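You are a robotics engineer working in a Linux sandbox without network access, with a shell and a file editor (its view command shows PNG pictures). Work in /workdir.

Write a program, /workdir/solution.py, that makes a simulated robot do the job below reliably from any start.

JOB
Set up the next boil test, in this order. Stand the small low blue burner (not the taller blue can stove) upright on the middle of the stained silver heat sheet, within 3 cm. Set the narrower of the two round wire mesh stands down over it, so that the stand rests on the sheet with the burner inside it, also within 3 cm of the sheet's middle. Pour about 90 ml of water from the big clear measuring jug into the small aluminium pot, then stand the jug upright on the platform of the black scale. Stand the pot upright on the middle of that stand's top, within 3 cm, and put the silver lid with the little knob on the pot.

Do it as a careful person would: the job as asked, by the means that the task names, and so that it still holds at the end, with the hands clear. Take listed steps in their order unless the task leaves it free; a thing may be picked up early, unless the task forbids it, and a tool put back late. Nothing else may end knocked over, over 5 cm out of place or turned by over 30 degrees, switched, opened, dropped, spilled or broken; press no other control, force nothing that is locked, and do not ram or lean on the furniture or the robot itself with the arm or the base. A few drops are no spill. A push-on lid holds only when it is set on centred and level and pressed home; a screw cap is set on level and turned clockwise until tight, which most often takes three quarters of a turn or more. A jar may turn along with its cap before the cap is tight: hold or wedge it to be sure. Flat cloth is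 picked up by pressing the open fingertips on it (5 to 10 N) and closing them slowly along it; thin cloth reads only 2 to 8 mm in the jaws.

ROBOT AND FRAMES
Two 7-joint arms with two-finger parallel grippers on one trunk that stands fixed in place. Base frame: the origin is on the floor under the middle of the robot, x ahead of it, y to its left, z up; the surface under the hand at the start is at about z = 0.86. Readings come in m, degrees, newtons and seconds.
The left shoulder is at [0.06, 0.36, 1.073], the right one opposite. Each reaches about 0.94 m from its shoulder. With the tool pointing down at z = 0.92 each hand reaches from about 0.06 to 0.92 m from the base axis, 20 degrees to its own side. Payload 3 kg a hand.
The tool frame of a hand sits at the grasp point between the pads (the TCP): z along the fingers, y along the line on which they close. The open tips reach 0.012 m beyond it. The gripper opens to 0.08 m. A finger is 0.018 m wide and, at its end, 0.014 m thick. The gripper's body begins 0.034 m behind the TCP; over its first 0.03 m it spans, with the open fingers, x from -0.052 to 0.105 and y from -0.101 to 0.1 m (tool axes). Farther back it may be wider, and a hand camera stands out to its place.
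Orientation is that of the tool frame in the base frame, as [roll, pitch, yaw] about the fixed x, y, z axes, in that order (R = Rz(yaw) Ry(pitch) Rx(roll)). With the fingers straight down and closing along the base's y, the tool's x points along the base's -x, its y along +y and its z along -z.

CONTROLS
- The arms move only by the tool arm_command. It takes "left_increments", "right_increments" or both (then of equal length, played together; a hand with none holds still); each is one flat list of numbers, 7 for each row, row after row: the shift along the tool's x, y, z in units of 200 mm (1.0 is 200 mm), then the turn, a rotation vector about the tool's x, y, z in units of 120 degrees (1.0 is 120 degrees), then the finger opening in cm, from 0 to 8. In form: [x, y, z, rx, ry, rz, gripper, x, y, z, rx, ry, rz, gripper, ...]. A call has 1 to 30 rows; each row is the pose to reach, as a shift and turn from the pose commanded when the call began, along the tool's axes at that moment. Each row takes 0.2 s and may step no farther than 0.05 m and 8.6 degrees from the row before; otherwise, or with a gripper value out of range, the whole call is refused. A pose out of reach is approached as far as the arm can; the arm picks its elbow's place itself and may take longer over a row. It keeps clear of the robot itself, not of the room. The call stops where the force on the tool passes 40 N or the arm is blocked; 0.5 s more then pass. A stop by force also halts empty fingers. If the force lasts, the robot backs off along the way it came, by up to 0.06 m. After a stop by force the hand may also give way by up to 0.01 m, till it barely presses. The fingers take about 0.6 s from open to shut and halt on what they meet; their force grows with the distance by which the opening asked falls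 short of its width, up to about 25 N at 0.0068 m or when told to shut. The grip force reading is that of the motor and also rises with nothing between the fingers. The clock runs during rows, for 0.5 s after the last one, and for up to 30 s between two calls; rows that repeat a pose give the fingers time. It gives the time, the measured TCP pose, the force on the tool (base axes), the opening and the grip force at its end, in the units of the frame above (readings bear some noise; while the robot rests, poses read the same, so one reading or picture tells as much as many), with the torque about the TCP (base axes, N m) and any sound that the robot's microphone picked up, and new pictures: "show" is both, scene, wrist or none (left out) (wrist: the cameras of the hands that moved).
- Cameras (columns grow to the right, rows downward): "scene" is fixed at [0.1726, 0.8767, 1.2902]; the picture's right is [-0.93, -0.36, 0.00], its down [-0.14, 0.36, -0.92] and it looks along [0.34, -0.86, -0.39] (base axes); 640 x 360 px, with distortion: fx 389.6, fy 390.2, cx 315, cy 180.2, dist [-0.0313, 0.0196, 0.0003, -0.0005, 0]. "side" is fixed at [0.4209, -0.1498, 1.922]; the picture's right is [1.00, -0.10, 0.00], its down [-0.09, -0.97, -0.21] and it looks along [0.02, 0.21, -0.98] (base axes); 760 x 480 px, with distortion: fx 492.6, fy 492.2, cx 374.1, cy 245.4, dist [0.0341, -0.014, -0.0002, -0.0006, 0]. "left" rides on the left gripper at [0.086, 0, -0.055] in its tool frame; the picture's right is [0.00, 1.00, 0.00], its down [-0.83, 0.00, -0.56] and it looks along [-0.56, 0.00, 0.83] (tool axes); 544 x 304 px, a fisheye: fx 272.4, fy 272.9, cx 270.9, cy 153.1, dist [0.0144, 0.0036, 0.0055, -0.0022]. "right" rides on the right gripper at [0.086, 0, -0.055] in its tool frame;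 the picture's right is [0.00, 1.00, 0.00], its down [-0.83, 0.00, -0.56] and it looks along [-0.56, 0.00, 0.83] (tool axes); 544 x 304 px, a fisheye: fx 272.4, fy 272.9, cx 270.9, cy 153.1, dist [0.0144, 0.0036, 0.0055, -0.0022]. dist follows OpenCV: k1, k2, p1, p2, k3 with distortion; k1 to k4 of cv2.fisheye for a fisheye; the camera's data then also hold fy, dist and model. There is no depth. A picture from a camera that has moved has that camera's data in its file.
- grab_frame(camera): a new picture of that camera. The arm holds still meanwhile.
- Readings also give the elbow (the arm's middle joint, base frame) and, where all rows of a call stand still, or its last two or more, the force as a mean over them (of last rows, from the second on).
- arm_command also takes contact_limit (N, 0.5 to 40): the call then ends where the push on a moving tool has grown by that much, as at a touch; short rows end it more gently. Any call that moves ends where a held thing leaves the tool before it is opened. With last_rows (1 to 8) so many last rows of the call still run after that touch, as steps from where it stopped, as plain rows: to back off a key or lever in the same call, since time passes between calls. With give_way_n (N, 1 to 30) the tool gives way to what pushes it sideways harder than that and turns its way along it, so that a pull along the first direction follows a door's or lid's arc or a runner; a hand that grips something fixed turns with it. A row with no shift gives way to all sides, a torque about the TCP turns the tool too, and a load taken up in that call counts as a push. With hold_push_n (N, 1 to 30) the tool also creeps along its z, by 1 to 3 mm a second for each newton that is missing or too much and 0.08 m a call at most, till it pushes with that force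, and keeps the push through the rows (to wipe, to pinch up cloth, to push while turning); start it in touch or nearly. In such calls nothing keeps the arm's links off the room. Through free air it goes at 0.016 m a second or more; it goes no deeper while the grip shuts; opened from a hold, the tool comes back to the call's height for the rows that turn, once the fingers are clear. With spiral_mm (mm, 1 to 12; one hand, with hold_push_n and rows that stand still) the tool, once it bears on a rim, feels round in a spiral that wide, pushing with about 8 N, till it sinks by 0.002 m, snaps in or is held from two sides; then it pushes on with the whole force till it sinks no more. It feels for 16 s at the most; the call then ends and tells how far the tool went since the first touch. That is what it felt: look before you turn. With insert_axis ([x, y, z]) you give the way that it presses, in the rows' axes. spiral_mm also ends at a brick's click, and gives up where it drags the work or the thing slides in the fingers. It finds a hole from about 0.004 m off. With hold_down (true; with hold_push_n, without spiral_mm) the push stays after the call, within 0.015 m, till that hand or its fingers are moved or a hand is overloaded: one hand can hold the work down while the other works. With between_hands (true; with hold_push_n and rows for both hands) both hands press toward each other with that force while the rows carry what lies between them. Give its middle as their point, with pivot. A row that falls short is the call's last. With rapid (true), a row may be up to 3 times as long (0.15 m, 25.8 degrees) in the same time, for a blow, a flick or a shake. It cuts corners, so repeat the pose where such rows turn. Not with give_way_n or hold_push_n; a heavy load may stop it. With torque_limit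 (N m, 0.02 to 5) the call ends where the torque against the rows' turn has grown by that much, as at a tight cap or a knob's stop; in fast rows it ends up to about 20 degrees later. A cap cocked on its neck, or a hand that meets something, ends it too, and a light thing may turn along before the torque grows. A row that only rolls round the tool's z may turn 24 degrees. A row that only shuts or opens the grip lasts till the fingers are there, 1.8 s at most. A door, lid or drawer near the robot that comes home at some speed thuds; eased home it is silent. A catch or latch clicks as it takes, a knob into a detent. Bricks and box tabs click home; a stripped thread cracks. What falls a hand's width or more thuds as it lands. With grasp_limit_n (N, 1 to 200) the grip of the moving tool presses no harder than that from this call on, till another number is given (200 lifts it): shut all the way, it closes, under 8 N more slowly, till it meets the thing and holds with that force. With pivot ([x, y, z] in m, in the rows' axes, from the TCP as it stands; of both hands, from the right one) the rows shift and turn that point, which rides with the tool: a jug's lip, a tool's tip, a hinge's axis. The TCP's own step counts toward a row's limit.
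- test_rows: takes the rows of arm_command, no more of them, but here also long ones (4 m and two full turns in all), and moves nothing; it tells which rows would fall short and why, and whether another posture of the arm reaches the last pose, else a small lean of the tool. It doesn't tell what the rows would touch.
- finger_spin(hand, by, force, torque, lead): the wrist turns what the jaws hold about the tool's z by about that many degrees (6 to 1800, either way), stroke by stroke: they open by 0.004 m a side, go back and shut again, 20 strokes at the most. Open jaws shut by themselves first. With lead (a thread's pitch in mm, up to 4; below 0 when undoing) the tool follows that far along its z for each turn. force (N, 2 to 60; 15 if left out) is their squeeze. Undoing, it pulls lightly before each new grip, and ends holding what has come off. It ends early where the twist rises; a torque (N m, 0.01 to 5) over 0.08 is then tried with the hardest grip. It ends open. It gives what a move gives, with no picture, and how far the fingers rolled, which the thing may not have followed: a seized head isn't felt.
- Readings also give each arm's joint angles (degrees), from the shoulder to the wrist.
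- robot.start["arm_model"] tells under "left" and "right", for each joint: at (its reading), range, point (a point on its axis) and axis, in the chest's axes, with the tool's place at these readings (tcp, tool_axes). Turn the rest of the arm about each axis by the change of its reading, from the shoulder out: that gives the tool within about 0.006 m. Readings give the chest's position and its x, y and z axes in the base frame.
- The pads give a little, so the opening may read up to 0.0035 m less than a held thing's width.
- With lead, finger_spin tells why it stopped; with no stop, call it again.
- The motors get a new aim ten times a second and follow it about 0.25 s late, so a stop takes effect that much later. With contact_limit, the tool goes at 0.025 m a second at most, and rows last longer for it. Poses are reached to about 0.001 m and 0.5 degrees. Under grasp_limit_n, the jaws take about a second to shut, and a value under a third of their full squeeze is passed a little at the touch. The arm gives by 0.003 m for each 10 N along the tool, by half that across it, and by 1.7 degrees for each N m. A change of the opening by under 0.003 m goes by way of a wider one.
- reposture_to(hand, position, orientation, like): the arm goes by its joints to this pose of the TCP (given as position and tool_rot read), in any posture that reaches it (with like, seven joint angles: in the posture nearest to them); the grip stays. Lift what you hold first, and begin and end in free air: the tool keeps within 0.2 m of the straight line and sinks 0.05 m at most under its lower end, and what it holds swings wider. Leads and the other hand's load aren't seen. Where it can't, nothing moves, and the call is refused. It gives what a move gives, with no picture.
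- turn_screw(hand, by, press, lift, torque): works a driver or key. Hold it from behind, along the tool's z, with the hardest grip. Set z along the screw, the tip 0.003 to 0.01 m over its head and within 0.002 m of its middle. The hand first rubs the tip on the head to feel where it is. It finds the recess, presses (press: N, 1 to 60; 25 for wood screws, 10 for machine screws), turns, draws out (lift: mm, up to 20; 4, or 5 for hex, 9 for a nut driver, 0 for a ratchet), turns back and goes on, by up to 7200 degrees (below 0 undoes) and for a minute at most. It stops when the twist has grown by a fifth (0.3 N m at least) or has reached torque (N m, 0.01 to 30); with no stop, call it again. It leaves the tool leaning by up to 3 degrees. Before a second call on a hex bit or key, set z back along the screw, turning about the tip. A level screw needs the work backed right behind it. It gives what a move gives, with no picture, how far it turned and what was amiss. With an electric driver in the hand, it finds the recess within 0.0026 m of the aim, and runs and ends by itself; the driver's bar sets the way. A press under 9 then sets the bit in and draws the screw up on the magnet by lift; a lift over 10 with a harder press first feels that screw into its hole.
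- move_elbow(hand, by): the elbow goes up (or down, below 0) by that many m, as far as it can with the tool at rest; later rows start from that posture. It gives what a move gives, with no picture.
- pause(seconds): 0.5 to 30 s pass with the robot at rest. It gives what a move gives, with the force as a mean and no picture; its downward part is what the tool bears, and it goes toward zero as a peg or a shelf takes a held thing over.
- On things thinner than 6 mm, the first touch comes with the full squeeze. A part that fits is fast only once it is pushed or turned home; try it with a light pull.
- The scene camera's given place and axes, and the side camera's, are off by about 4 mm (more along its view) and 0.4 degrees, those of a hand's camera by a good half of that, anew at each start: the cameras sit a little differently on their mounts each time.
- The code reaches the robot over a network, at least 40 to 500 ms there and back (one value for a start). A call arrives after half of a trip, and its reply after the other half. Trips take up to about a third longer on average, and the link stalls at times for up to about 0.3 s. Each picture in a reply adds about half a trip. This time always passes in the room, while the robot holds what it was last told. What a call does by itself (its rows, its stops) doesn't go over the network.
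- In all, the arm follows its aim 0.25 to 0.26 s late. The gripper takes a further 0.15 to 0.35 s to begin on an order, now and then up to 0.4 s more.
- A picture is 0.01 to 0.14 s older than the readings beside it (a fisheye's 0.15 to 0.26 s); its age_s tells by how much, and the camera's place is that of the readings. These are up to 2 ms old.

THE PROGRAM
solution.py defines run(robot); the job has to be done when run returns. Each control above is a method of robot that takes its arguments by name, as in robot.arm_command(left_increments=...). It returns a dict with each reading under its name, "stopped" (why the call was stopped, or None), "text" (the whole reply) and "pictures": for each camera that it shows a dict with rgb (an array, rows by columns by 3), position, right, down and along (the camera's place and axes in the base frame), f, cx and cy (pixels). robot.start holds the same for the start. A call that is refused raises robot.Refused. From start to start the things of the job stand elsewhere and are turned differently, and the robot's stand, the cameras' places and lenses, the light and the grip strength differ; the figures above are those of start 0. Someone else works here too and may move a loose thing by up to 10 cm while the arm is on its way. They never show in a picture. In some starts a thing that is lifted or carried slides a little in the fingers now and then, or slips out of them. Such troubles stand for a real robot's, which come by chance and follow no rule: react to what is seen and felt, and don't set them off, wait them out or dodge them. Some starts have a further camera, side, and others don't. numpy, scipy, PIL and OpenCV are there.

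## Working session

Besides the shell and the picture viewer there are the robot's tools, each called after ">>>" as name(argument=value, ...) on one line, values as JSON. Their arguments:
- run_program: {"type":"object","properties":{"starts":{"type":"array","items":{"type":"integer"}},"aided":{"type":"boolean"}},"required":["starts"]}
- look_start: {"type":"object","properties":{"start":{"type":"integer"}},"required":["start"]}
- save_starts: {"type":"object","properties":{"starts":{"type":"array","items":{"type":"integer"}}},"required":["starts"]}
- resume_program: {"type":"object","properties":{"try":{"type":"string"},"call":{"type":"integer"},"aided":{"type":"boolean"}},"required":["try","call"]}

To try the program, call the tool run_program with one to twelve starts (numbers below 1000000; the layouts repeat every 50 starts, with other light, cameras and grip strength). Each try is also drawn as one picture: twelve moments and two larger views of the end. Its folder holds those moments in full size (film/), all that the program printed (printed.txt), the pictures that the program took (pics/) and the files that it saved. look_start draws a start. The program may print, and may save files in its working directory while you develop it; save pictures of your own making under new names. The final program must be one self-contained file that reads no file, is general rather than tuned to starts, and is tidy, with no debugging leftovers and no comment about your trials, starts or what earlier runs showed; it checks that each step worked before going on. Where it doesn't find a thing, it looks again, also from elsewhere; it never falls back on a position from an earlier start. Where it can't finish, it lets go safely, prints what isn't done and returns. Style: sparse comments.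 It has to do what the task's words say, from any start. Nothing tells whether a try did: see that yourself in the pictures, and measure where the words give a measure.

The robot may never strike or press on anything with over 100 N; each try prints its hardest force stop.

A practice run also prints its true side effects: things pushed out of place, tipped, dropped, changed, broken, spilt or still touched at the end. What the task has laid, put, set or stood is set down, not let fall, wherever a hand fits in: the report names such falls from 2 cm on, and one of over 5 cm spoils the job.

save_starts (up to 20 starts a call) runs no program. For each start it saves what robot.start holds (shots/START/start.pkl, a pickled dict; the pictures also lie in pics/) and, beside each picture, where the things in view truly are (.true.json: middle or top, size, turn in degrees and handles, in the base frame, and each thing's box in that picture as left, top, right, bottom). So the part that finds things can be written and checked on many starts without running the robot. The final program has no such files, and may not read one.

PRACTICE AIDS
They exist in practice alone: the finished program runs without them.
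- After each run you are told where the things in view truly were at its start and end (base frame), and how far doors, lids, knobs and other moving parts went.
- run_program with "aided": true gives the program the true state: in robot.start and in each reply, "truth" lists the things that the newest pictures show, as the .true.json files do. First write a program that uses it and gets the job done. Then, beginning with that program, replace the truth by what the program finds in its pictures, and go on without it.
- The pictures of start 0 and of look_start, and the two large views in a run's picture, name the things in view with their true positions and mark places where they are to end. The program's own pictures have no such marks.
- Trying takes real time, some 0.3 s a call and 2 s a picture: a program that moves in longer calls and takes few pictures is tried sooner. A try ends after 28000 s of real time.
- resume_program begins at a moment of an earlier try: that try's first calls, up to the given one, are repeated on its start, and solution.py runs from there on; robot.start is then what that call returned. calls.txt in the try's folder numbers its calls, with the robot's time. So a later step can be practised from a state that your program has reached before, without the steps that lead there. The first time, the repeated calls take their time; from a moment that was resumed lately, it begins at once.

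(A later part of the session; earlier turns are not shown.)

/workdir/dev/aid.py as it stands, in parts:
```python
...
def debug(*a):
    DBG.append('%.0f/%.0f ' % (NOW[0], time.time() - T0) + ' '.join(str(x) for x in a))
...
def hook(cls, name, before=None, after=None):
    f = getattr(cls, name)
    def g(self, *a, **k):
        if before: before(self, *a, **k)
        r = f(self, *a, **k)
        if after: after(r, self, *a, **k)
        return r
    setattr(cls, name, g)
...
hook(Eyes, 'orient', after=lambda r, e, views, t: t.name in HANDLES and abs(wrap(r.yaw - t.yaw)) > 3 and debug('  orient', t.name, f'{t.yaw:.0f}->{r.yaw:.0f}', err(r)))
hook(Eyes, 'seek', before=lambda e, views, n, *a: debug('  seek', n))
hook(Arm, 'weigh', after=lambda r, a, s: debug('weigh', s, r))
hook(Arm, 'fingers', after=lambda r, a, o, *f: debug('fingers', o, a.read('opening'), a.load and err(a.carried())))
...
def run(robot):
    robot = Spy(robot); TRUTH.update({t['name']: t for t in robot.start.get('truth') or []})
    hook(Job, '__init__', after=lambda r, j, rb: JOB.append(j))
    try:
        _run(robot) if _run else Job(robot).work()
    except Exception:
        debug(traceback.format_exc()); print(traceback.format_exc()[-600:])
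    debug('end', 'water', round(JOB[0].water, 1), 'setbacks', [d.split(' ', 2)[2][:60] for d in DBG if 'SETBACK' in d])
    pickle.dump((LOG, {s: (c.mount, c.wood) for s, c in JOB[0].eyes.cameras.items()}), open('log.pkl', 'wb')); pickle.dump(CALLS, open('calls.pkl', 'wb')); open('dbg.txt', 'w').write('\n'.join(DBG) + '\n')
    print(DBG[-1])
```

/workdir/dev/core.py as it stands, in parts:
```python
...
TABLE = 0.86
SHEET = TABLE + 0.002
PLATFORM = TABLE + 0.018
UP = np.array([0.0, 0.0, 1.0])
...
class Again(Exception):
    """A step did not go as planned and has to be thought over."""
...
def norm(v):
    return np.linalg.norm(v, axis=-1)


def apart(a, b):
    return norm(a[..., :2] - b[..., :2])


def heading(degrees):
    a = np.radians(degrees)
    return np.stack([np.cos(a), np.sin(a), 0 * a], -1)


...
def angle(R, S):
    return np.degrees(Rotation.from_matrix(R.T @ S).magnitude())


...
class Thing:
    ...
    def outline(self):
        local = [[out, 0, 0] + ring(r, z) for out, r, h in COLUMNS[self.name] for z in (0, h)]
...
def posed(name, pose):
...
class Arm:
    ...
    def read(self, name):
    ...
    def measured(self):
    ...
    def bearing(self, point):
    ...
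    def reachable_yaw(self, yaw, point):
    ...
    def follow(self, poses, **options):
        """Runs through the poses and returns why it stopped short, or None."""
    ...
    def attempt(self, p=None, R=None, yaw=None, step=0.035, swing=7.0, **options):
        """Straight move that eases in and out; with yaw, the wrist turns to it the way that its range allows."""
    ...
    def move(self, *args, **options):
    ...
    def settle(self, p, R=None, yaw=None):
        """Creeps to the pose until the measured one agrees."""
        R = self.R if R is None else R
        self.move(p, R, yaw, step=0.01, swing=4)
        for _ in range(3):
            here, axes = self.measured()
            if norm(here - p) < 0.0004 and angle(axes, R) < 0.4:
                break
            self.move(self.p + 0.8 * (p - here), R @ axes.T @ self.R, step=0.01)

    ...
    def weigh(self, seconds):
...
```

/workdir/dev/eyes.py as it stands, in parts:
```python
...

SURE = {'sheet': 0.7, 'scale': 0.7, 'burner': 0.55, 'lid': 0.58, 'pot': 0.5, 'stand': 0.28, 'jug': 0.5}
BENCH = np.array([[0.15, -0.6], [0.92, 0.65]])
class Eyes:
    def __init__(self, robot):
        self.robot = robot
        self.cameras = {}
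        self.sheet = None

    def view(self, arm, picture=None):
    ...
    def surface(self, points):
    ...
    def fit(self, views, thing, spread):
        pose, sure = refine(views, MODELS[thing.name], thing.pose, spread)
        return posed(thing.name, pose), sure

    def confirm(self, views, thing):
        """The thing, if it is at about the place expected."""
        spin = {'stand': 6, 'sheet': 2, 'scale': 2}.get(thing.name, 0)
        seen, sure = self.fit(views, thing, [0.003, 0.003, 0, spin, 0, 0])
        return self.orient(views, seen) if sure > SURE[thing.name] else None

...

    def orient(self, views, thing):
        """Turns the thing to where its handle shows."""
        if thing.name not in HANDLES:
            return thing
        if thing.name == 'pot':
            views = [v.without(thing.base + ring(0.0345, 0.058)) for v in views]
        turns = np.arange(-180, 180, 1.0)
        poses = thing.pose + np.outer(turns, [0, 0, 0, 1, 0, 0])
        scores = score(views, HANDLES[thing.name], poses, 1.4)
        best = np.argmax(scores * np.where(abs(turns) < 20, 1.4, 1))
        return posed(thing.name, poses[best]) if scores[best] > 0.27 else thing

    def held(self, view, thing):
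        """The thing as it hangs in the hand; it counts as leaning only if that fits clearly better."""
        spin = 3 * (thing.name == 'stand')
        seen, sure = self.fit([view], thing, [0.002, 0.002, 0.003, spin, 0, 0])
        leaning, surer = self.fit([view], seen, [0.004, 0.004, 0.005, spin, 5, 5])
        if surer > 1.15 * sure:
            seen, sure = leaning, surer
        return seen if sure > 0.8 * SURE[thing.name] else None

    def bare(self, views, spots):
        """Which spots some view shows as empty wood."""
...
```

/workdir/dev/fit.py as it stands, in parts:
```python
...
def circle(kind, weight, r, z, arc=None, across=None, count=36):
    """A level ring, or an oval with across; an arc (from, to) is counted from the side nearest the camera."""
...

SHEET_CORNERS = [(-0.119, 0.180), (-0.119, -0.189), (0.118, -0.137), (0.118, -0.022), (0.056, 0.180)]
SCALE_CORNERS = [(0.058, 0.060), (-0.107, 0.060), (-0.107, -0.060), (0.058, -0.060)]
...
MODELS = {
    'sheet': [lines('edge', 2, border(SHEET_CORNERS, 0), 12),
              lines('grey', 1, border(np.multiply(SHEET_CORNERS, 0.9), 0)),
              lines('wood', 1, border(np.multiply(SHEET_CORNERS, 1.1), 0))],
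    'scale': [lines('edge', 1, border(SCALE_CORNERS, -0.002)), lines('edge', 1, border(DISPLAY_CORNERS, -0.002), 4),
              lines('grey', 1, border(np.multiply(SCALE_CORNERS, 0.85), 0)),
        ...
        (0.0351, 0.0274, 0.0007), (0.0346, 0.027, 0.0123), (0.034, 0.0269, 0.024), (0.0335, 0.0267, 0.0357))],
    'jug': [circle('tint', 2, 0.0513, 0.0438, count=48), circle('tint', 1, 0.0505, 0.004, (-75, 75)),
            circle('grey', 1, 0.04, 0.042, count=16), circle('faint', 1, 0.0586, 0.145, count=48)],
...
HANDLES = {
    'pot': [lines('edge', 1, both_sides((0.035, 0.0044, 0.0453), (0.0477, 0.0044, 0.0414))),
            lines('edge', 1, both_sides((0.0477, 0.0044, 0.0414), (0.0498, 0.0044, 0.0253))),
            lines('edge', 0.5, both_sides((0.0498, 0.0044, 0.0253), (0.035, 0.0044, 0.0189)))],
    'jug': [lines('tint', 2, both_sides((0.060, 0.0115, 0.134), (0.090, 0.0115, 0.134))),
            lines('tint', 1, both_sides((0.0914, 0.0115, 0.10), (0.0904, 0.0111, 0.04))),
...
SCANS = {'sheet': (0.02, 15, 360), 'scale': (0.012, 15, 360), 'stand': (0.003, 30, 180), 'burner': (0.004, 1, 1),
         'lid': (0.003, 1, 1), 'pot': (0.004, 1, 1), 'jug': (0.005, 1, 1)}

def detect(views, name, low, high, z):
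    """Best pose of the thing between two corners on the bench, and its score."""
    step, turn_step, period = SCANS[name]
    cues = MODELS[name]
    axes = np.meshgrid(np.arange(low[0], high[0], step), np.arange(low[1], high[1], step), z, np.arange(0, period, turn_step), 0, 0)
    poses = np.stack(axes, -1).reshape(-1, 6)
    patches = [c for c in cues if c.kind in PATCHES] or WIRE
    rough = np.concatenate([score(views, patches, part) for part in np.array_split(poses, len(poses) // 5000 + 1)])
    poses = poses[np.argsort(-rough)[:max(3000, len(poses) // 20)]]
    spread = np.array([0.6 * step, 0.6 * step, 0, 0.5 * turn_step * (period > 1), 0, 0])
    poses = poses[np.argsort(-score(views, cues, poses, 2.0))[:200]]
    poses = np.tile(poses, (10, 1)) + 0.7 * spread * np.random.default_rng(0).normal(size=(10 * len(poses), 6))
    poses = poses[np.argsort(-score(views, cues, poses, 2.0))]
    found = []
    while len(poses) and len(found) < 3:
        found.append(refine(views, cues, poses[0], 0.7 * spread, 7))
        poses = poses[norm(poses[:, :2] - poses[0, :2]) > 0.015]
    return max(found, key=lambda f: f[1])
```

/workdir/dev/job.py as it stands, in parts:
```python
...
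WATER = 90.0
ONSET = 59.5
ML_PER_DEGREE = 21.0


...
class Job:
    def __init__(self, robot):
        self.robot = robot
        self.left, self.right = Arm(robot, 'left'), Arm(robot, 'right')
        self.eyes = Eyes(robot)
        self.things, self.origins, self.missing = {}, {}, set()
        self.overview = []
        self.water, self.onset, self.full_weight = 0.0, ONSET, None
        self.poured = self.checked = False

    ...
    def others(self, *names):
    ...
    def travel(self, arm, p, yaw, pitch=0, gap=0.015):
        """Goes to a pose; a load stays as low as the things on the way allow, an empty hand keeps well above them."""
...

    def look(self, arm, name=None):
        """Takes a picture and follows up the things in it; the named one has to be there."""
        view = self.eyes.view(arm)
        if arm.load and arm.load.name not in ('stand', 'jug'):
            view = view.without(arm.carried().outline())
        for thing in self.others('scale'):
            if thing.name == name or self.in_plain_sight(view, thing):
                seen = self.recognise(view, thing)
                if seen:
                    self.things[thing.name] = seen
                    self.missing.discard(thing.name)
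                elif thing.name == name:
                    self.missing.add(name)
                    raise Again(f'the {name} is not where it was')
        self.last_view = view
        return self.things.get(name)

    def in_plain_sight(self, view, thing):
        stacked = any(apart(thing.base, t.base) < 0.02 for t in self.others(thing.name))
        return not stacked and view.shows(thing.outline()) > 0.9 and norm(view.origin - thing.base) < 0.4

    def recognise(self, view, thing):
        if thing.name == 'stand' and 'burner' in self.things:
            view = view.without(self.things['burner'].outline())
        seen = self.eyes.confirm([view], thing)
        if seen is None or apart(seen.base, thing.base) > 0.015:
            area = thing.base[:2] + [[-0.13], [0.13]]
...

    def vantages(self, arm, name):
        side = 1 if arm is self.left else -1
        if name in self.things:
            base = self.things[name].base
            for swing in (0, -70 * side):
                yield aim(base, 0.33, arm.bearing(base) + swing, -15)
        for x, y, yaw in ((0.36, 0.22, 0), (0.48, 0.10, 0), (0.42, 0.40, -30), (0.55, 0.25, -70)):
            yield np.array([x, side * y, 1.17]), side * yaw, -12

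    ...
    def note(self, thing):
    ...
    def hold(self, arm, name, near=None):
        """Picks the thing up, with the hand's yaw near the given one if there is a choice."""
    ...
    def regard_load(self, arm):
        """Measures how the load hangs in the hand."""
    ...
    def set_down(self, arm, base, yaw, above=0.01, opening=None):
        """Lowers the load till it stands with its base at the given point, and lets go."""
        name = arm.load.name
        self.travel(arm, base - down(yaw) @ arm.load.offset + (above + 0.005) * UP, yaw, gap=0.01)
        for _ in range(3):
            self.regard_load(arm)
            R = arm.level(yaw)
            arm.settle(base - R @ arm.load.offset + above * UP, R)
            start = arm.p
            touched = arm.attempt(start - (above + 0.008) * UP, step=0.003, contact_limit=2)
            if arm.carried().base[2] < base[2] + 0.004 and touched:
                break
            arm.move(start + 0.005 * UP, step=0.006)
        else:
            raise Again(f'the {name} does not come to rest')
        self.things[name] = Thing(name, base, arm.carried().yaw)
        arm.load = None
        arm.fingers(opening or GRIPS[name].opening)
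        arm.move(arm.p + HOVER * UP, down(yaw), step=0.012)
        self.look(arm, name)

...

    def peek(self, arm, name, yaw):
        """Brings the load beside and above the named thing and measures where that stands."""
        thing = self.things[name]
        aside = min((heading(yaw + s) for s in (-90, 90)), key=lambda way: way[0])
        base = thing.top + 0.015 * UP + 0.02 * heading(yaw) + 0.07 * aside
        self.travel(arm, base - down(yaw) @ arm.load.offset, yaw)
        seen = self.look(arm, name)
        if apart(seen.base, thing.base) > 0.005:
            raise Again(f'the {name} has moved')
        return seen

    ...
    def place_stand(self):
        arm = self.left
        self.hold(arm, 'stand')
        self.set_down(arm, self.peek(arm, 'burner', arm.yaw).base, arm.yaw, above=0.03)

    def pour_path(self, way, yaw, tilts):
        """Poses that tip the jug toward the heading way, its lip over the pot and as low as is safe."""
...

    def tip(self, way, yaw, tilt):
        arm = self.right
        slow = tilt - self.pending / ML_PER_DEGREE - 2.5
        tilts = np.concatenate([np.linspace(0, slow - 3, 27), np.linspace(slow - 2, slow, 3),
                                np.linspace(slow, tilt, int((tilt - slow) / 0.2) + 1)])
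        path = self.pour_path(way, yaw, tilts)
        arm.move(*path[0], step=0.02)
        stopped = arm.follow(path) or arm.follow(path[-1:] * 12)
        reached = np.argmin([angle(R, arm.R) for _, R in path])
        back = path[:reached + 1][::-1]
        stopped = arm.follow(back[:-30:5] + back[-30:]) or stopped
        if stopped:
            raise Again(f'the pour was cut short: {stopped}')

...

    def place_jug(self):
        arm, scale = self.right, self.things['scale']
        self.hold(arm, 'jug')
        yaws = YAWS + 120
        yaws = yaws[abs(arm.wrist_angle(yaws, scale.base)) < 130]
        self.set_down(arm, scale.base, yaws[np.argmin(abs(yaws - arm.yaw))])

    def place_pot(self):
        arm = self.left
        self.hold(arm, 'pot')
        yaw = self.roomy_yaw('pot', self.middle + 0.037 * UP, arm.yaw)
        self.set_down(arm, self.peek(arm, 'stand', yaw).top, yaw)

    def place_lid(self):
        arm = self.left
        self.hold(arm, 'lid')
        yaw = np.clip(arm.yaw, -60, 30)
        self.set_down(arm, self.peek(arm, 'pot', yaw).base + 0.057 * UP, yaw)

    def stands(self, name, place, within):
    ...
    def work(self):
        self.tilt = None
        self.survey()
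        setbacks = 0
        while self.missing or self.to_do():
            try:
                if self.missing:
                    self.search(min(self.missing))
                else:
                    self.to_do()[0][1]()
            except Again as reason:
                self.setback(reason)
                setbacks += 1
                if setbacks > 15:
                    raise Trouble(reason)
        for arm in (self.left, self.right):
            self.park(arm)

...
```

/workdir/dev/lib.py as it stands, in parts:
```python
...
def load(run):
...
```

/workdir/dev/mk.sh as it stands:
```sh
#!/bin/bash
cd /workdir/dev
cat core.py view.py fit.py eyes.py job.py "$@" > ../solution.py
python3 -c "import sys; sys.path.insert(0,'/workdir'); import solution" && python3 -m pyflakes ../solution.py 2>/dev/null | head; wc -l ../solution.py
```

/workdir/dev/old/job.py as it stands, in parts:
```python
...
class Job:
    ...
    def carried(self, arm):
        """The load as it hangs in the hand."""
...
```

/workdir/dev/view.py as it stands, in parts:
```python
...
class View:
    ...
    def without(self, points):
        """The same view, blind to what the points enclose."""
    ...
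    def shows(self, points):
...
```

View /workdir/m.png

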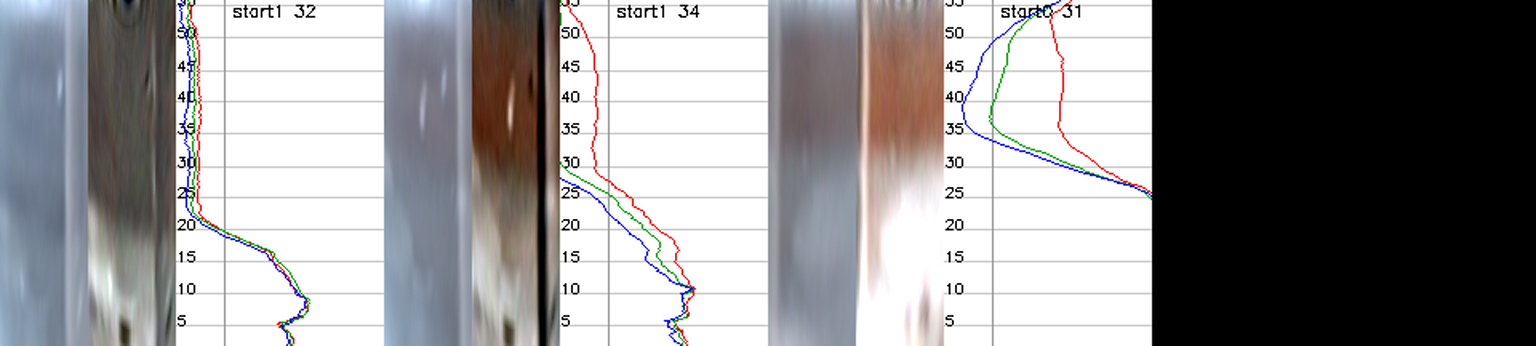

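```bash
cd /workdir/dev; python3 - <<'E'
s=open('fit.py').read()
a=s.index("    'jug': [circle('tint', 2"); b=s.index("}\nHANDLES")
s=s[:a]+"    'jug': jug_model(0),\n"+s[b:]
s=s.replace("SHEET_CORNERS = [",'''def jug_model(poured):
    level = 0.0438 - 0.000125 * poured
    return [circle('tint', 2, 0.0513, level, count=48), circle('tint', 1, 0.0505, 0.004, (-75, 75)),
            circle('grey', 1, 0.04, level, count=16), circle('faint', 1, 0.0586, 0.145, count=48)]


SHEET_CORNERS = [''',1)
s=s.replace("def detect(views, name, low, high, z):","def detect(views, cues, scan, low, high, z):").replace("""    step, turn_step, period = SCANS[name]
    cues = MODELS[name]
""","""    step, turn_step, period = scan
""")
open('fit.py','w').write(s)

s=open('eyes.py').read()
s=s.replace("'burner': 0.55, 'lid': 0.58, 'pot': 0.5, 'stand': 0.28, 'jug': 0.5}","'burner': 0.6, 'lid': 0.6, 'pot': 0.55, 'stand': 0.29, 'jug': 0.49}")
s=s.replace("        self.cameras = {}\n","        self.cameras = {}\n        self.models = dict(MODELS)\n")
s=s.replace("MODELS[thing.name], thing.pose","self.models[thing.name], thing.pose")
a=s.index("    def confirm("); b=s.index("    def orient(")
s=s[:a]+'''    def confirm(self, views, thing, strict=0.8):
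        """The thing, if it is at about the place expected."""
        spin = {'stand': 6, 'sheet': 2, 'scale': 2}.get(thing.name, 0)
        seen, sure = self.fit(views, thing, [0.003, 0.003, 0, spin, 0, 0])
        if sure > strict * SURE[thing.name] and apart(seen.base, thing.base) < 0.008:
            return self.orient(views, seen)
        return None

    def seek(self, views, name, area=BENCH, yaw=0.0, strict=1.0):
        """The thing, wherever it stands within the area."""
        z = {'sheet': SHEET, 'scale': PLATFORM}.get(name, TABLE + 0.001)
        pose = detect(views, self.models[name], SCANS[name], *area, z)[0]
        if name in HANDLES:
            pose[3] = yaw
        if name not in ('sheet', 'scale'):
            pose[2] = self.surface([pose])[0]
        return self.confirm(views, posed(name, pose), strict)

'''+s[b:]
s=s.replace("        if surer > 1.15 * sure:","        if surer > 1.18 * sure and thing.name != 'jug':")
s=s.replace("sure > 0.8 * SURE[thing.name] else None\n\n    def bare","sure > 0.8 * SURE[thing.name] else None\n\n    def bare")
open('eyes.py','w').write(s)

s=open('job.py').read()
a=s.index("    def look(self"); b=s.index("    def vantages(")
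s=s[:a]+'''    def look(self, arm, name=None):
        """Takes a picture, measures the named thing in it and notes others that have been moved."""
        view = self.eyes.view(arm)
        if arm.load and arm.load.name not in ('stand', 'jug'):
            view = view.without(arm.carried().outline())
        for thing in self.others('scale', name):
            stacked = any(apart(thing.base, t.base) < 0.02 for t in self.others(thing.name))
            if not stacked and view.shows(thing.outline()) > 0.9 and norm(view.origin - thing.base) < 0.35:
                if not self.eyes.confirm([view], thing):
                    self.note(self.seek_nearby(view, thing, 1.2) or thing)
        if name is None:
            return None
        thing = self.things[name]
        if name == 'stand' and 'burner' in self.things:
            view = view.without(self.things['burner'].outline())
        seen = self.eyes.confirm([view], thing) or self.seek_nearby(view, thing, 1.0)
        if seen is None:
            self.missing.add(name)
            raise Again(f'the {name} is not where it was')
        return self.note(seen)

    def seek_nearby(self, view, thing, strict):
        seen = self.eyes.seek([view], thing.name, thing.base[:2] + [[-0.13], [0.13]], thing.yaw, strict)
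        return seen if seen and view.shows(seen.outline()) > 0.6 else None

'''+s[b:]
s=s.replace('''    def peek(self, arm, name, yaw):
        """Brings the load beside and above the named thing and measures where that stands."""
        thing = self.things[name]
        aside = min((heading(yaw + s) for s in (-90, 90)), key=lambda way: way[0])
        base = thing.top + 0.015 * UP + 0.02 * heading(yaw) + 0.07 * aside
''','''    def peek(self, arm, name, yaw, beyond, aside=0.0):
        """Brings the load above the named thing, but out of the camera's way, and measures where that stands."""
        thing = self.things[name]
        inward = min((heading(yaw + s) for s in (-90, 90)), key=lambda way: way[0])
        base = thing.top + 0.02 * UP + beyond * heading(yaw) + aside * inward
''')
s=s.replace("self.peek(arm, 'burner', arm.yaw)","self.peek(arm, 'burner', arm.yaw, 0.035)").replace("self.peek(arm, 'stand', yaw)","self.peek(arm, 'stand', yaw, 0.02, 0.07)").replace("self.peek(arm, 'pot', yaw)","self.peek(arm, 'pot', yaw, 0.03, 0.03)")
a=s.index("    def tip(self"); b=s.index("    def place_jug(")
s=s[:a]+'''    def tip(self, way, yaw, start, end):
        """Tips the jug briskly to just short of the tilt start, slowly on to end, and rights it again."""
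        arm = self.right
        slow = start - 2.5
        tilts = np.concatenate([np.linspace(0, slow - 3, 27), np.linspace(slow - 2, slow, 3),
                                np.linspace(slow, end, int((end - slow) / 0.2) + 1)])
        path = self.pour_path(way, yaw, tilts)
        arm.move(*path[0], step=0.02)
        self.last_tilt = end
        stopped = arm.follow(path[:30]) or arm.follow(path[30:] + path[-1:] * 10)
        back = path[np.argmin([angle(R, arm.R) for _, R in path])::-1]
        if arm.follow(back[:-30:5] + back[-30:]) or stopped:
            self.last_tilt = None
            raise Again('the pour was cut short')

    def gauge(self):
        """Weighs the jug to learn how much has left it; the nearer the mark, the longer."""
        arm = self.right
        if self.full_weight is None:
            self.full_weight = np.mean([arm.weigh(30) for _ in range(3)])
            return
        weights = [arm.weigh(30)]
        if self.full_weight - weights[0] > 0.4 * WATER * NEWTONS_PER_ML:
            weights.append(arm.weigh(30))
        if arm.read('opening') < 0.004:
            raise Again('the jug slipped out')
        self.water = max(self.full_weight - np.mean(weights), 0) / NEWTONS_PER_ML
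        self.eyes.models['jug'] = jug_model(self.water)
        if self.last_tilt is not None:
            self.onset = self.last_tilt - self.water / ML_PER_DEGREE

    def pour(self):
        """One careful splash; the next one is measured out from what this one gave."""
        arm = self.right
        self.hold(arm, 'jug')
        pot = self.things['pot']
        way = arm.bearing(pot.base) - 110
        yaw = arm.reachable_yaw(way + 180 - (arm.carried().yaw - arm.yaw), pot.base)
        self.travel(arm, pot.base + 0.215 * UP - 0.06 * heading(yaw) + 0.012 * heading(way), yaw)
        self.gauge()
        self.regard_load(arm)
        if apart(self.look(arm, 'pot').base, pot.base) > 0.006:
            raise Again('the pot has moved')
        self.poured = self.water > WATER - 7
        if not self.poured:
            goal = WATER if self.water > 0.3 * WATER else 0.55 * WATER
            self.tip(way, yaw, self.onset + self.water / ML_PER_DEGREE, self.onset + goal / ML_PER_DEGREE)

'''+s[b:]
s=s.replace("ONSET = 59.5\nML_PER_DEGREE = 21.0\n","ONSET = 56.8\nML_PER_DEGREE = 22.0\nNEWTONS_PER_ML = 0.00981\n")
s=s.replace("        self.water, self.onset, self.full_weight = 0.0, ONSET, None\n","        self.water, self.onset, self.full_weight, self.last_tilt = 0.0, ONSET, None, None\n").replace("        self.tilt = None\n","")
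s=s.replace("""            touched = arm.attempt(start - (above + 0.008) * UP, step=0.003, contact_limit=2)
            if arm.carried().base[2] < base[2] + 0.004 and touched:""","""            touched = arm.attempt(start - (above + 0.015) * UP, step=0.003, contact_limit=2)
            if touched and arm.carried().base[2] < base[2] + (0.009 if name == 'jug' else 0.004):""")
s=s.replace("if setbacks > 15:","if setbacks > 8:")
open('job.py','w').write(s)
s=open('aid.py').read()
s=s.replace("hook(Eyes, 'seek', before=lambda e, views, n, *a: debug('  seek', n))","hook(Eyes, 'seek', before=lambda e, views, n, *a: debug('  seek', n))\nhook(Job, 'gauge', after=lambda r, j: debug('gauge', round(j.water, 1)))")
s=s.replace("print(traceback.format_exc()[-600:])","print(traceback.format_exc()[-150:])")
open('aid.py','w').write(s)
E
./mk.sh aid.py; python3 - <<'E'
import pickle,numpy as np
for r in ('014_start0','014_start1'):
    C=pickle.load(open(f'/workdir/runs/{r}/calls.pkl','rb'))
    for k,kw,rep in C:
        if k=='pause' and kw['seconds']>10: print(r,rep['left_mean force'],rep['right_mean force'],rep['right_moment'],rep['right_finger_force'],rep['right_opening'])
C=pickle.load(open(f'/workdir/runs/014_start1/calls.pkl','rb'))
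for k,kw,rep in C:
    if 'time' in rep and 79<rep['time']<130: print(k,len(kw.get('left_increments',[]))//7,rep['time'],rep['left_position'],rep['left_tool_rot'])
E
```

```text
1172 ../solution.py
014_start0 [-0.02, 0.01, -0.01] [-0.05, -0.01, -4.47] [0.28, 0.19, 0.01] 23.5 0.0478
014_start0 [0.0, -0.01, 0.01] [0.03, 0.01, -3.49] [0.19, 0.15, -0.04] 23.7 0.0478
014_start1 [0.02, -0.02, -0.02] [0.05, 0.03, -4.54] [0.34, -0.01, 0.05] 27.8 0.0478
014_start1 [-0.01, -0.03, 0.02] [-0.01, 0.02, -3.9] [0.25, 0.02, 0.01] 28.3 0.0478
014_start1 [0.01, 0.0, 0.0] [-0.02, -0.01, -3.66] [0.21, 0.06, -0.01] 27.4 0.0476
pause 0 82.3 [0.7549, 0.1142, 0.969] [179.9, 0.0, 179.9]
pause 0 84.2 [0.7549, 0.1142, 0.969] [179.9, 0.0, 179.9]
arm_command 4 85.9 [0.7157, 0.1523, 0.9691] [179.9, 0.1, 179.9]
pause 0 87.3 [0.7162, 0.1524, 0.9689] [179.9, 0.0, 179.9]
arm_command 5 89.8 [0.7167, 0.1521, 0.9439] [179.9, 0.0, 179.9]
pause 0 91.1 [0.7166, 0.1522, 0.9441] [179.9, 0.0, 179.9]
arm_command 3 93.3 [0.7175, 0.1515, 0.9386] [179.9, 0.0, 179.9]
arm_command 3 94.7 [0.717, 0.1527, 0.9392] [179.9, 0.0, 179.9]
arm_command 3 96.2 [0.7165, 0.1519, 0.9391] [179.9, 0.0, 179.9]
arm_command 3 97.7 [0.7169, 0.1525, 0.9393] [-179.8, -0.1, -179.8]
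arm_command 8 100.3 [0.7165, 0.1522, 0.9035] [-179.8, -0.2, -179.8]
arm_command 6 103.1 [0.7164, 0.1521, 0.9036] [-179.9, -0.1, -179.8]
arm_command 5 105.0 [0.7174, 0.1517, 0.9191] [-179.8, -0.1, -179.8]
pause 0 106.3 [0.7173, 0.1518, 0.9189] [-179.8, -0.1, -179.8]
arm_command 14 111.0 [0.6446, -0.0563, 0.9165] [-179.9, -0.2, -179.8]
pause 0 112.3 [0.6445, -0.0564, 0.9165] [-179.8, -0.1, -179.8]
arm_command 3 114.6 [0.6445, -0.0564, 0.9106] [-179.9, -0.1, -179.8]
arm_command 3 116.1 [0.6446, -0.0567, 0.9116] [-179.9, -0.2, 179.7]
arm_command 3 117.8 [0.6452, -0.0573, 0.9114] [-179.9, -0.2, -179.8]
arm_command 3 119.2 [0.6445, -0.0568, 0.9112] [-179.9, -0.2, -179.8]
arm_command 9 121.3 [0.6447, -0.0569, 0.9023] [-179.9, -0.1, -179.8]
arm_command 6 123.8 [0.6447, -0.0569, 0.9023] [-179.9, -0.1, -179.8]
arm_command 8 126.3 [0.6441, -0.0564, 0.9669] [-179.9, -0.1, 179.7]
pause 0 127.7 [0.6442, -0.0565, 0.9667] [-179.9, -0.1, 179.7]
```

```bash
cd /workdir/dev; python3 - <<'E'
s=open('core.py').read()
s=s.replace("""        for _ in range(3):
            here, axes = self.measured()
            if norm(here - p) < 0.0004 and angle(axes, R) < 0.4:
                break
            self.move(self.p + 0.8 * (p - here), R @ axes.T @ self.R, step=0.01)""","""        for _ in range(2):
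            here, axes = self.measured()
            if apart(here, p) < 0.0006 and angle(axes, R) < 0.6:
                break
            self.move(self.p + 0.6 * (p - here), R @ axes.T @ self.R, step=0.01)""")
open('core.py','w').write(s)
E
./mk.sh aid.py; cd ..; python3 - <<'E'
import json,glob,numpy as np
for k in range(40):
    T={}
    for f in glob.glob(f'shots/{k}/pics/*.true.json'):
        d=json.load(open(f)); d=d if isinstance(d,list) else d.get('things',d)
        for t in d: T[t['name']]=t
    g=lambda n:np.array(T[n]['centre'][:2]) if n in T else np.array([np.nan]*2)
    b,l,j,s=g('small blue burner'),g('aluminium pot lid'),g('water jug'),g('aluminium heat sheet')
    S=np.array([.06,.36])
    print(k,'sh',(s-[.694,.179]).round(2),'b %.2f l %.2f'%(np.linalg.norm(b-S),np.linalg.norm(l-S)),'jug',j.round(2),int(T.get('water jug',{}).get('yaw',999)),end=' | ' if k%2==0 else '\n')
E
```

```text
1172 ../solution.py
0 sh [0. 0.] b 0.48 l 0.33 jug [ 0.54 -0.13] 0 | 1 sh [0.05 0.  ] b 0.42 l 0.36 jug [ 0.45 -0.02] 64
2 sh [0. 0.] b 0.42 l 0.45 jug [ 0.42 -0.03] 10 | 3 sh [0. 0.] b 0.43 l 0.39 jug [ 0.4  -0.09] -64
4 sh [0.05 0.  ] b 0.50 l 0.52 jug [ 0.49 -0.01] 127 | 5 sh [-0.05  0.05] b 0.28 l 0.39 jug [ 0.4  -0.02] 60
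6 sh [ 0.   -0.05] b 0.40 l 0.41 jug [ 0.46 -0.14] 3 | 7 sh [ 0.05 -0.05] b 0.43 l 0.47 jug [ 0.46 -0.11] 56
8 sh [0.   0.05] b 0.45 l 0.38 jug [0.41 0.09] -57 | 9 sh [-0.05 -0.05] b 0.48 l 0.40 jug [ 0.38 -0.14] -58
10 sh [-0.05  0.  ] b 0.39 l 0.47 jug [ 0.43 -0.1 ] -95 | 11 sh [0.   0.05] b 0.48 l 0.43 jug [ 0.44 -0.08] 5
12 sh [0. 0.] b 0.43 l 0.38 jug [ 0.39 -0.08] 71 | 13 sh [ 0.   -0.05] b 0.34 l 0.38 jug [ 0.43 -0.08] 119
14 sh [0.05 0.05] b 0.39 l 0.36 jug [ 0.53 -0.07] -175 | 15 sh [0. 0.] b 0.37 l 0.43 jug [ 0.44 -0.11] 19
16 sh [0. 0.] b 0.43 l 0.54 jug [ 0.47 -0.07] -93 | 17 sh [ 0.05 -0.05] b 0.41 l 0.36 jug [ 0.51 -0.04] -48
18 sh [0.05 0.  ] b 0.51 l 0.39 jug [ 0.51 -0.11] 178 | 19 sh [ 0.   -0.05] b 0.52 l 0.41 jug [ 0.39 -0.15] -18
20 sh [-0.05  0.  ] b 0.41 l 0.29 jug [ 0.39 -0.1 ] -160 | 21 sh [0.   0.05] b 0.31 l 0.46 jug [0.42 0.09] -94
22 sh [-0.1 -0.1] b 0.30 l 0.37 jug [ 0.36 -0.07] -81 | 23 sh [-0.05  0.05] b 0.31 l 0.36 jug [0.38 0.05] -107
24 sh [-0.05  0.  ] b 0.44 l 0.26 jug [ 0.39 -0.04] 3 | 25 sh [0.05 0.05] b 0.53 l 0.42 jug [ 0.56 -0.06] -166
26 sh [-0.05  0.  ] b 0.23 l 0.42 jug [0.36 0.04] -72 | 27 sh [0.   0.05] b 0.43 l 0.39 jug [ 0.45 -0.01] -175
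28 sh [0.05 0.05] b 0.48 l 0.40 jug [ 0.47 -0.  ] 17 | 29 sh [ 0.  -0.1] b 0.43 l 0.31 jug [ 0.39 -0.15] -30
30 sh [0.   0.05] b 0.39 l 0.46 jug [ 0.4  -0.04] -45 | 31 sh [-0.05  0.  ] b 0.40 l 0.40 jug [ 0.34 -0.11] 165
32 sh [0. 0.] b 0.34 l 0.40 jug [0.4  0.03] -171 | 33 sh [0. 0.] b 0.45 l 0.41 jug [ 0.41 -0.09] -168
34 sh [-0.05  0.  ] b 0.53 l 0.43 jug [ 0.34 -0.  ] 72 | 35 sh [0.05 0.05] b 0.42 l 0.36 jug [0.53 0.08] 98
36 sh [ 0.   -0.05] b 0.42 l 0.46 jug [ 0.39 -0.03] -152 | 37 sh [0.   0.05] b 0.38 l 0.49 jug [ 0.4  -0.07] -5
38 sh [0. 0.] b 0.44 l 0.38 jug [ 0.41 -0.09] 102 | 39 sh [0. 0.] b 0.42 l 0.31 jug [ 0.47 -0.05] 180
```

>>> run_program(starts=[26,24,35,22], aided=true)

```text
start 26: the program ran to its end; ended at 163 s after 73 calls; force stops 0; side effects: none; picture: runs/015_start26/film.png
truly, at the start (base frame, m): small blue burner middle [0.285, 0.31, 0.871], turned -85.0 degrees; aluminium heat sheet middle [0.644, 0.179, 0.861], turned -90.0 degrees; small mesh pot stand middle [0.689, 0.218, 0.88], turned -62.0 degrees; water jug middle [0.359, 0.035, 0.932], turned -72.0 degrees; aluminium pot middle [0.661, 0.113, 0.891], turned -90.0 degrees; scale platform top [0.462, -0.27, 0.878], turned -90.0 degrees; small mesh pot stand top top [0.689, 0.218, 0.898], turned -90.0 degrees; aluminium pot lid middle [0.464, 0.464, 0.87], turned -132.0 degrees; thermometer probe middle [0.806, 0.072, 0.981], turned -90.0 degrees; kit bin lid middle [0.888, -0.075, 1.023], turned to -0.0 degrees (shut 0.0, open 110.0); square mesh trivet middle [0.645, 0.445, 0.861], turned -82.0 degrees; white bottle cap middle [0.69, -0.195, 0.867], turned -90.0 degrees; clear water bottle middle [0.802, 0.079, 0.958], turned -90.0 degrees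; braided probe lead middle [0.813, 0.062, 0.937]; scale power button middle [0.382, -0.227, 0.876], slid to -0.0 (shut 0.0, open 0.002); enamel mug middle [0.65, -0.32, 0.9], turned -120.0 degrees
truly, at the end (base frame, m): small blue burner middle [0.285, 0.31, 0.871], turned -85.0 degrees; aluminium heat sheet middle [0.644, 0.179, 0.861], turned -90.0 degrees; small mesh pot stand middle [0.689, 0.218, 0.88], turned -62.0 degrees; water jug middle [0.359, 0.035, 0.932], turned -72.0 degrees; aluminium pot middle [0.58, 0.062, 0.891], turned -90.0 degrees; scale platform top [0.462, -0.27, 0.878], turned -90.0 degrees; small mesh pot stand top top [0.689, 0.218, 0.898], turned -90.0 degrees; aluminium pot lid middle [0.464, 0.464, 0.87], turned -132.0 degrees; scale tare button middle [0.382, -0.313, 0.876], slid to -0.0 (shut 0.0, open 0.002); black digital scale middle [0.44, -0.27, 0.869], turned -90.0 degrees; scale power button middle [0.382, -0.227, 0.876], slid to -0.0 (shut 0.0, open 0.002); teaspoon middle [0.555, -0.35, 0.867], turned -87.0 degrees; sponge middle [0.59, -0.515, 0.876]; square mesh trivet middle [0.645, 0.445, 0.861], turned -82.0 degrees; enamel mug middle [0.65, -0.32, 0.9], turned -120.0 degrees; steel tea infuser middle [0.7, -0.435, 0.912], turned -90.0 degrees
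truly, parts that move: kit bin lid turns from 0 (shut) to 110 (open) degrees: -0 at the start, -0 to -0 on the way, -0 at the end; scale power button slides from 0 (shut) to 2 (open) mm: -0 at the start, -0 to -0 on the way, -0 at the end; scale tare button slides from 0 (shut) to 2 (open) mm: -0 at the start, -0 to -0 on the way, -0 at the end; lighter trigger slides from 0 (shut) to 3 (open) mm: -0 at the start, -0 to -0 on the way, -0 at the end
            ~~~~~~~~~~~~~~~^^
  File "solution.py", line 1087, in work
    raise Trouble(reason)
<run_path>.Trouble: the left arm stopped: fell short

163/328 end water 0.0 setbacks ['the left arm stopped: fell short', 'the left arm stopped: fell short', 'the left arm stopped: fell short', 'the left arm stopped: fell short', 'the left arm stopped: fell short', 'the left arm stopped: fell short', 'the left arm stopped: fell short', 'the left arm stopped: fell short', 'the left arm stopped: fell short']

start 24: the program ran to its end; ended at 738 s after 237 calls; force stops 0; side effects: none; picture: runs/015_start24/film.png
truly, at the start (base frame, m): small blue burner middle [0.47, 0.196, 0.871], turned -48.0 degrees; aluminium heat sheet middle [0.644, 0.179, 0.861], turned -90.0 degrees; small mesh pot stand middle [0.689, 0.218, 0.88], turned -62.0 degrees; water jug middle [0.391, -0.043, 0.932], turned 3.0 degrees; aluminium pot middle [0.661, 0.113, 0.891], turned -90.0 degrees; scale platform top [0.462, -0.27, 0.878], turned -90.0 degrees; small mesh pot stand top top [0.689, 0.218, 0.898], turned -90.0 degrees; aluminium pot lid middle [0.304, 0.277, 0.87], turned -139.0 degrees; kit bin lid middle [0.888, -0.075, 1.023], turned to -0.0 degrees (shut 0.0, open 110.0); thermometer probe middle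 [0.806, 0.072, 0.981], turned -90.0 degrees; white bottle cap middle [0.69, -0.195, 0.867], turned -90.0 degrees; enamel mug middle [0.65, -0.32, 0.9], turned -120.0 degrees; thermometer power button middle [0.797, -0.235, 0.888], slid to -0.0 (shut 0.0, open 0.002); square mesh trivet middle [0.645, 0.445, 0.861], turned -82.0 degrees; braided probe lead middle [0.813, 0.062, 0.937]; thermometer unit button middle [0.797, -0.265, 0.888], slid to -0.0 (shut 0.0, open 0.002)
truly, at the end (base frame, m): small blue burner middle [0.638, 0.176, 0.873], turned -48.0 degrees; aluminium heat sheet middle [0.644, 0.179, 0.861], turned -90.0 degrees; small mesh pot stand middle [0.637, 0.177, 0.88], turned -62.0 degrees; water jug middle [0.458, -0.253, 0.95], turned 95.0 degrees; aluminium pot middle [0.644, 0.177, 0.928], turned -90.0 degrees; scale platform top [0.462, -0.27, 0.878], turned -90.0 degrees; small mesh pot stand top top [0.637, 0.177, 0.898], turned -90.0 degrees; aluminium pot lid middle [0.638, 0.178, 0.967], turned -139.0 degrees; scale tare button middle [0.382, -0.313, 0.876], slid to -0.0 (shut 0.0, open 0.002); black digital scale middle [0.44, -0.27, 0.869], turned -90.0 degrees; scale power button middle [0.382, -0.227, 0.876], slid to -0.0 (shut 0.0, open 0.002); teaspoon middle [0.555, -0.35, 0.867], turned -87.0 degrees; sponge middle [0.59, -0.515, 0.876]; enamel mug middle [0.65, -0.32, 0.9], turned -120.0 degrees; square mesh trivet middle [0.645, 0.445, 0.861], turned -82.0 degrees; green long lighter middle [0.569, 0.613, 0.87], turned -86.0 degrees
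truly, parts that move: kit bin lid turns from 0 (shut) to 110 (open) degrees: -0 at the start, -0 to -0 on the way, -0 at the end; thermometer power button slides from 0 (shut) to 2 (open) mm: -0 at the start, -0 to -0 on the way, -0 at the end; thermometer unit button slides from 0 (shut) to 2 (open) mm: -0 at the start, -0 to -0 on the way, -0 at the end; scale power button slides from 0 (shut) to 2 (open) mm: -0 at the start, -0 to -0 on the way, -0 at the end; scale tare button slides from 0 (shut) to 2 (open) mm: -0 at the start, -0 to -0 on the way, -0 at the end; lighter trigger slides from 0 (shut) to 3 (open) mm: -0 at the start, -0 to -0 on the way, -0 at the end
738/1596 end water 100.9 setbacks []

start 35: the program ran to its end; ended at 620 s after 227 calls; force stops 0; side effects: none; picture: runs/015_start35/film.png
truly, at the start (base frame, m): small blue burner middle [0.421, 0.154, 0.871], turned -93.0 degrees; aluminium heat sheet middle [0.744, 0.229, 0.861], turned -90.0 degrees; small mesh pot stand middle [0.789, 0.268, 0.88], turned -62.0 degrees; water jug middle [0.534, 0.075, 0.932], turned 98.0 degrees; aluminium pot middle [0.761, 0.163, 0.891], turned -90.0 degrees; scale platform top [0.562, -0.22, 0.878], turned -90.0 degrees; small mesh pot stand top top [0.789, 0.268, 0.898], turned -90.0 degrees; aluminium pot lid middle [0.399, 0.239, 0.87], turned 159.0 degrees; scale power button middle [0.482, -0.177, 0.876], slid to -0.0 (shut 0.0, open 0.002); black digital scale middle [0.54, -0.22, 0.869], turned -90.0 degrees; white bottle cap middle [0.79, -0.145, 0.867], turned -90.0 degrees; enamel mug middle [0.75, -0.27, 0.9], turned -120.0 degrees; scale tare button middle [0.482, -0.263, 0.876], slid to -0.0 (shut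 0.0, open 0.002); teaspoon middle [0.655, -0.3, 0.867], turned -87.0 degrees; thermometer probe middle [0.906, 0.122, 0.981], turned -90.0 degrees; kit bin lid middle [0.988, -0.025, 1.023], turned to -0.0 degrees (shut 0.0, open 110.0)
truly, at the end (base frame, m): small blue burner middle [0.736, 0.227, 0.873], turned -52.0 degrees; aluminium heat sheet middle [0.744, 0.229, 0.861], turned -90.0 degrees; small mesh pot stand middle [0.735, 0.228, 0.88], turned -63.0 degrees; water jug middle [0.559, -0.206, 0.95], turned 99.0 degrees; aluminium pot middle [0.739, 0.226, 0.928], turned -89.0 degrees; scale platform top [0.562, -0.22, 0.878], turned -90.0 degrees; small mesh pot stand top top [0.735, 0.228, 0.898], turned -91.0 degrees; aluminium pot lid middle [0.733, 0.227, 0.967], turned 159.0 degrees; scale tare button middle [0.482, -0.263, 0.876], slid to -0.0 (shut 0.0, open 0.002); scale power button middle [0.482, -0.177, 0.876], slid to -0.0 (shut 0.0, open 0.002); black digital scale middle [0.54, -0.22, 0.869], turned -90.0 degrees; teaspoon middle [0.655, -0.3, 0.867], turned -87.0 degrees; sponge middle [0.69, -0.465, 0.876]
truly, parts that move: scale power button slides from 0 (shut) to 2 (open) mm: -0 at the start, -0 to -0 on the way, -0 at the end; scale tare button slides from 0 (shut) to 2 (open) mm: -0 at the start, -0 to -0 on the way, -0 at the end; kit bin lid turns from 0 (shut) to 110 (open) degrees: -0 at the start, -0 to -0 on the way, -0 at the end; thermometer power button slides from 0 (shut) to 2 (open) mm: -0 at the start, -0 to -0 on the way, -0 at the end
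620/1316 end water 126.2 setbacks []

start 22: the program ran to its end; ended at 587 s after 223 calls; force stops 0; side effects: none; picture: runs/015_start22/film.png
truly, at the start (base frame, m): small blue burner middle [0.248, 0.128, 0.871], turned 56.0 degrees; aluminium heat sheet middle [0.594, 0.079, 0.861], turned -90.0 degrees; small mesh pot stand middle [0.639, 0.118, 0.88], turned -62.0 degrees; water jug middle [0.36, -0.071, 0.932], turned -81.0 degrees; aluminium pot middle [0.611, 0.013, 0.891], turned -90.0 degrees; scale platform top [0.412, -0.37, 0.878], turned -90.0 degrees; small mesh pot stand top top [0.639, 0.118, 0.898], turned -90.0 degrees; aluminium pot lid middle [0.398, 0.222, 0.87], turned -179.0 degrees; kit bin lid middle [0.838, -0.175, 1.023], turned to -0.0 degrees (shut 0.0, open 110.0); thermometer probe middle [0.756, -0.028, 0.981], turned -90.0 degrees; white bottle cap middle [0.64, -0.295, 0.867], turned -90.0 degrees; thermometer power button middle [0.747, -0.335, 0.888], slid to -0.0 (shut 0.0, open 0.002); enamel mug middle [0.6, -0.42, 0.9], turned -120.0 degrees; braided probe lead middle [0.763, -0.038, 0.937]; green fuel cap middle [0.775, 0.435, 0.984], turned -75.0 degrees; dark weighing dish middle [0.753, -0.132, 0.875], turned -90.0 degrees
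truly, at the end (base frame, m): small blue burner middle [0.585, 0.078, 0.873], turned 56.0 degrees; aluminium heat sheet middle [0.594, 0.079, 0.861], turned -90.0 degrees; small mesh pot stand middle [0.584, 0.078, 0.88], turned -63.0 degrees; water jug middle [0.407, -0.356, 0.95], turned 106.0 degrees; aluminium pot middle [0.589, 0.074, 0.928], turned -119.0 degrees; scale platform top [0.412, -0.37, 0.878], turned -90.0 degrees; small mesh pot stand top top [0.584, 0.078, 0.898], turned -91.0 degrees; aluminium pot lid middle [0.584, 0.076, 0.966], turned -179.0 degrees; scale tare button middle [0.332, -0.413, 0.876], slid to -0.0 (shut 0.0, open 0.002); black digital scale middle [0.39, -0.37, 0.869], turned -90.0 degrees; scale power button middle [0.332, -0.327, 0.876], slid to -0.0 (shut 0.0, open 0.002); teaspoon middle [0.505, -0.45, 0.867], turned -87.0 degrees; lighter trigger middle [0.517, 0.54, 0.881], slid to -0.0 (shut 0.0, open 0.003); green long lighter middle [0.519, 0.513, 0.87], turned -86.0 degrees; enamel mug middle [0.6, -0.42, 0.9], turned -120.0 degrees; square mesh trivet middle [0.595, 0.345, 0.861], turned -82.0 degrees
truly, parts that move: kit bin lid turns from 0 (shut) to 110 (open) degrees: -0 at the start, -0 to -0 on the way, -0 at the end; thermometer power button slides from 0 (shut) to 2 (open) mm: -0 at the start, -0 to -0 on the way, -0 at the end; lantern switch knob turns from 0 (shut) to 60 (open) degrees: 0 at the start, 0 to 0 on the way, 0 at the end; scale power button slides from 0 (shut) to 2 (open) mm: -0 at the start, -0 to -0 on the way, -0 at the end; scale tare button slides from 0 (shut) to 2 (open) mm: -0 at the start, -0 to -0 on the way, -0 at the end; lighter trigger slides from 0 (shut) to 3 (open) mm: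 -0 at the start, -0 to -0 on the way, -0 at the end; stopwatch start button slides from 0 (shut) to 2 (open) mm: -0 at the start, -0 to -0 on the way, -0 at the end; stopwatch reset button slides from 0 (shut) to 2 (open) mm: -0 at the start, -0 to -0 on the way, -0 at the end
587/1216 end water 89.2 setbacks []
```

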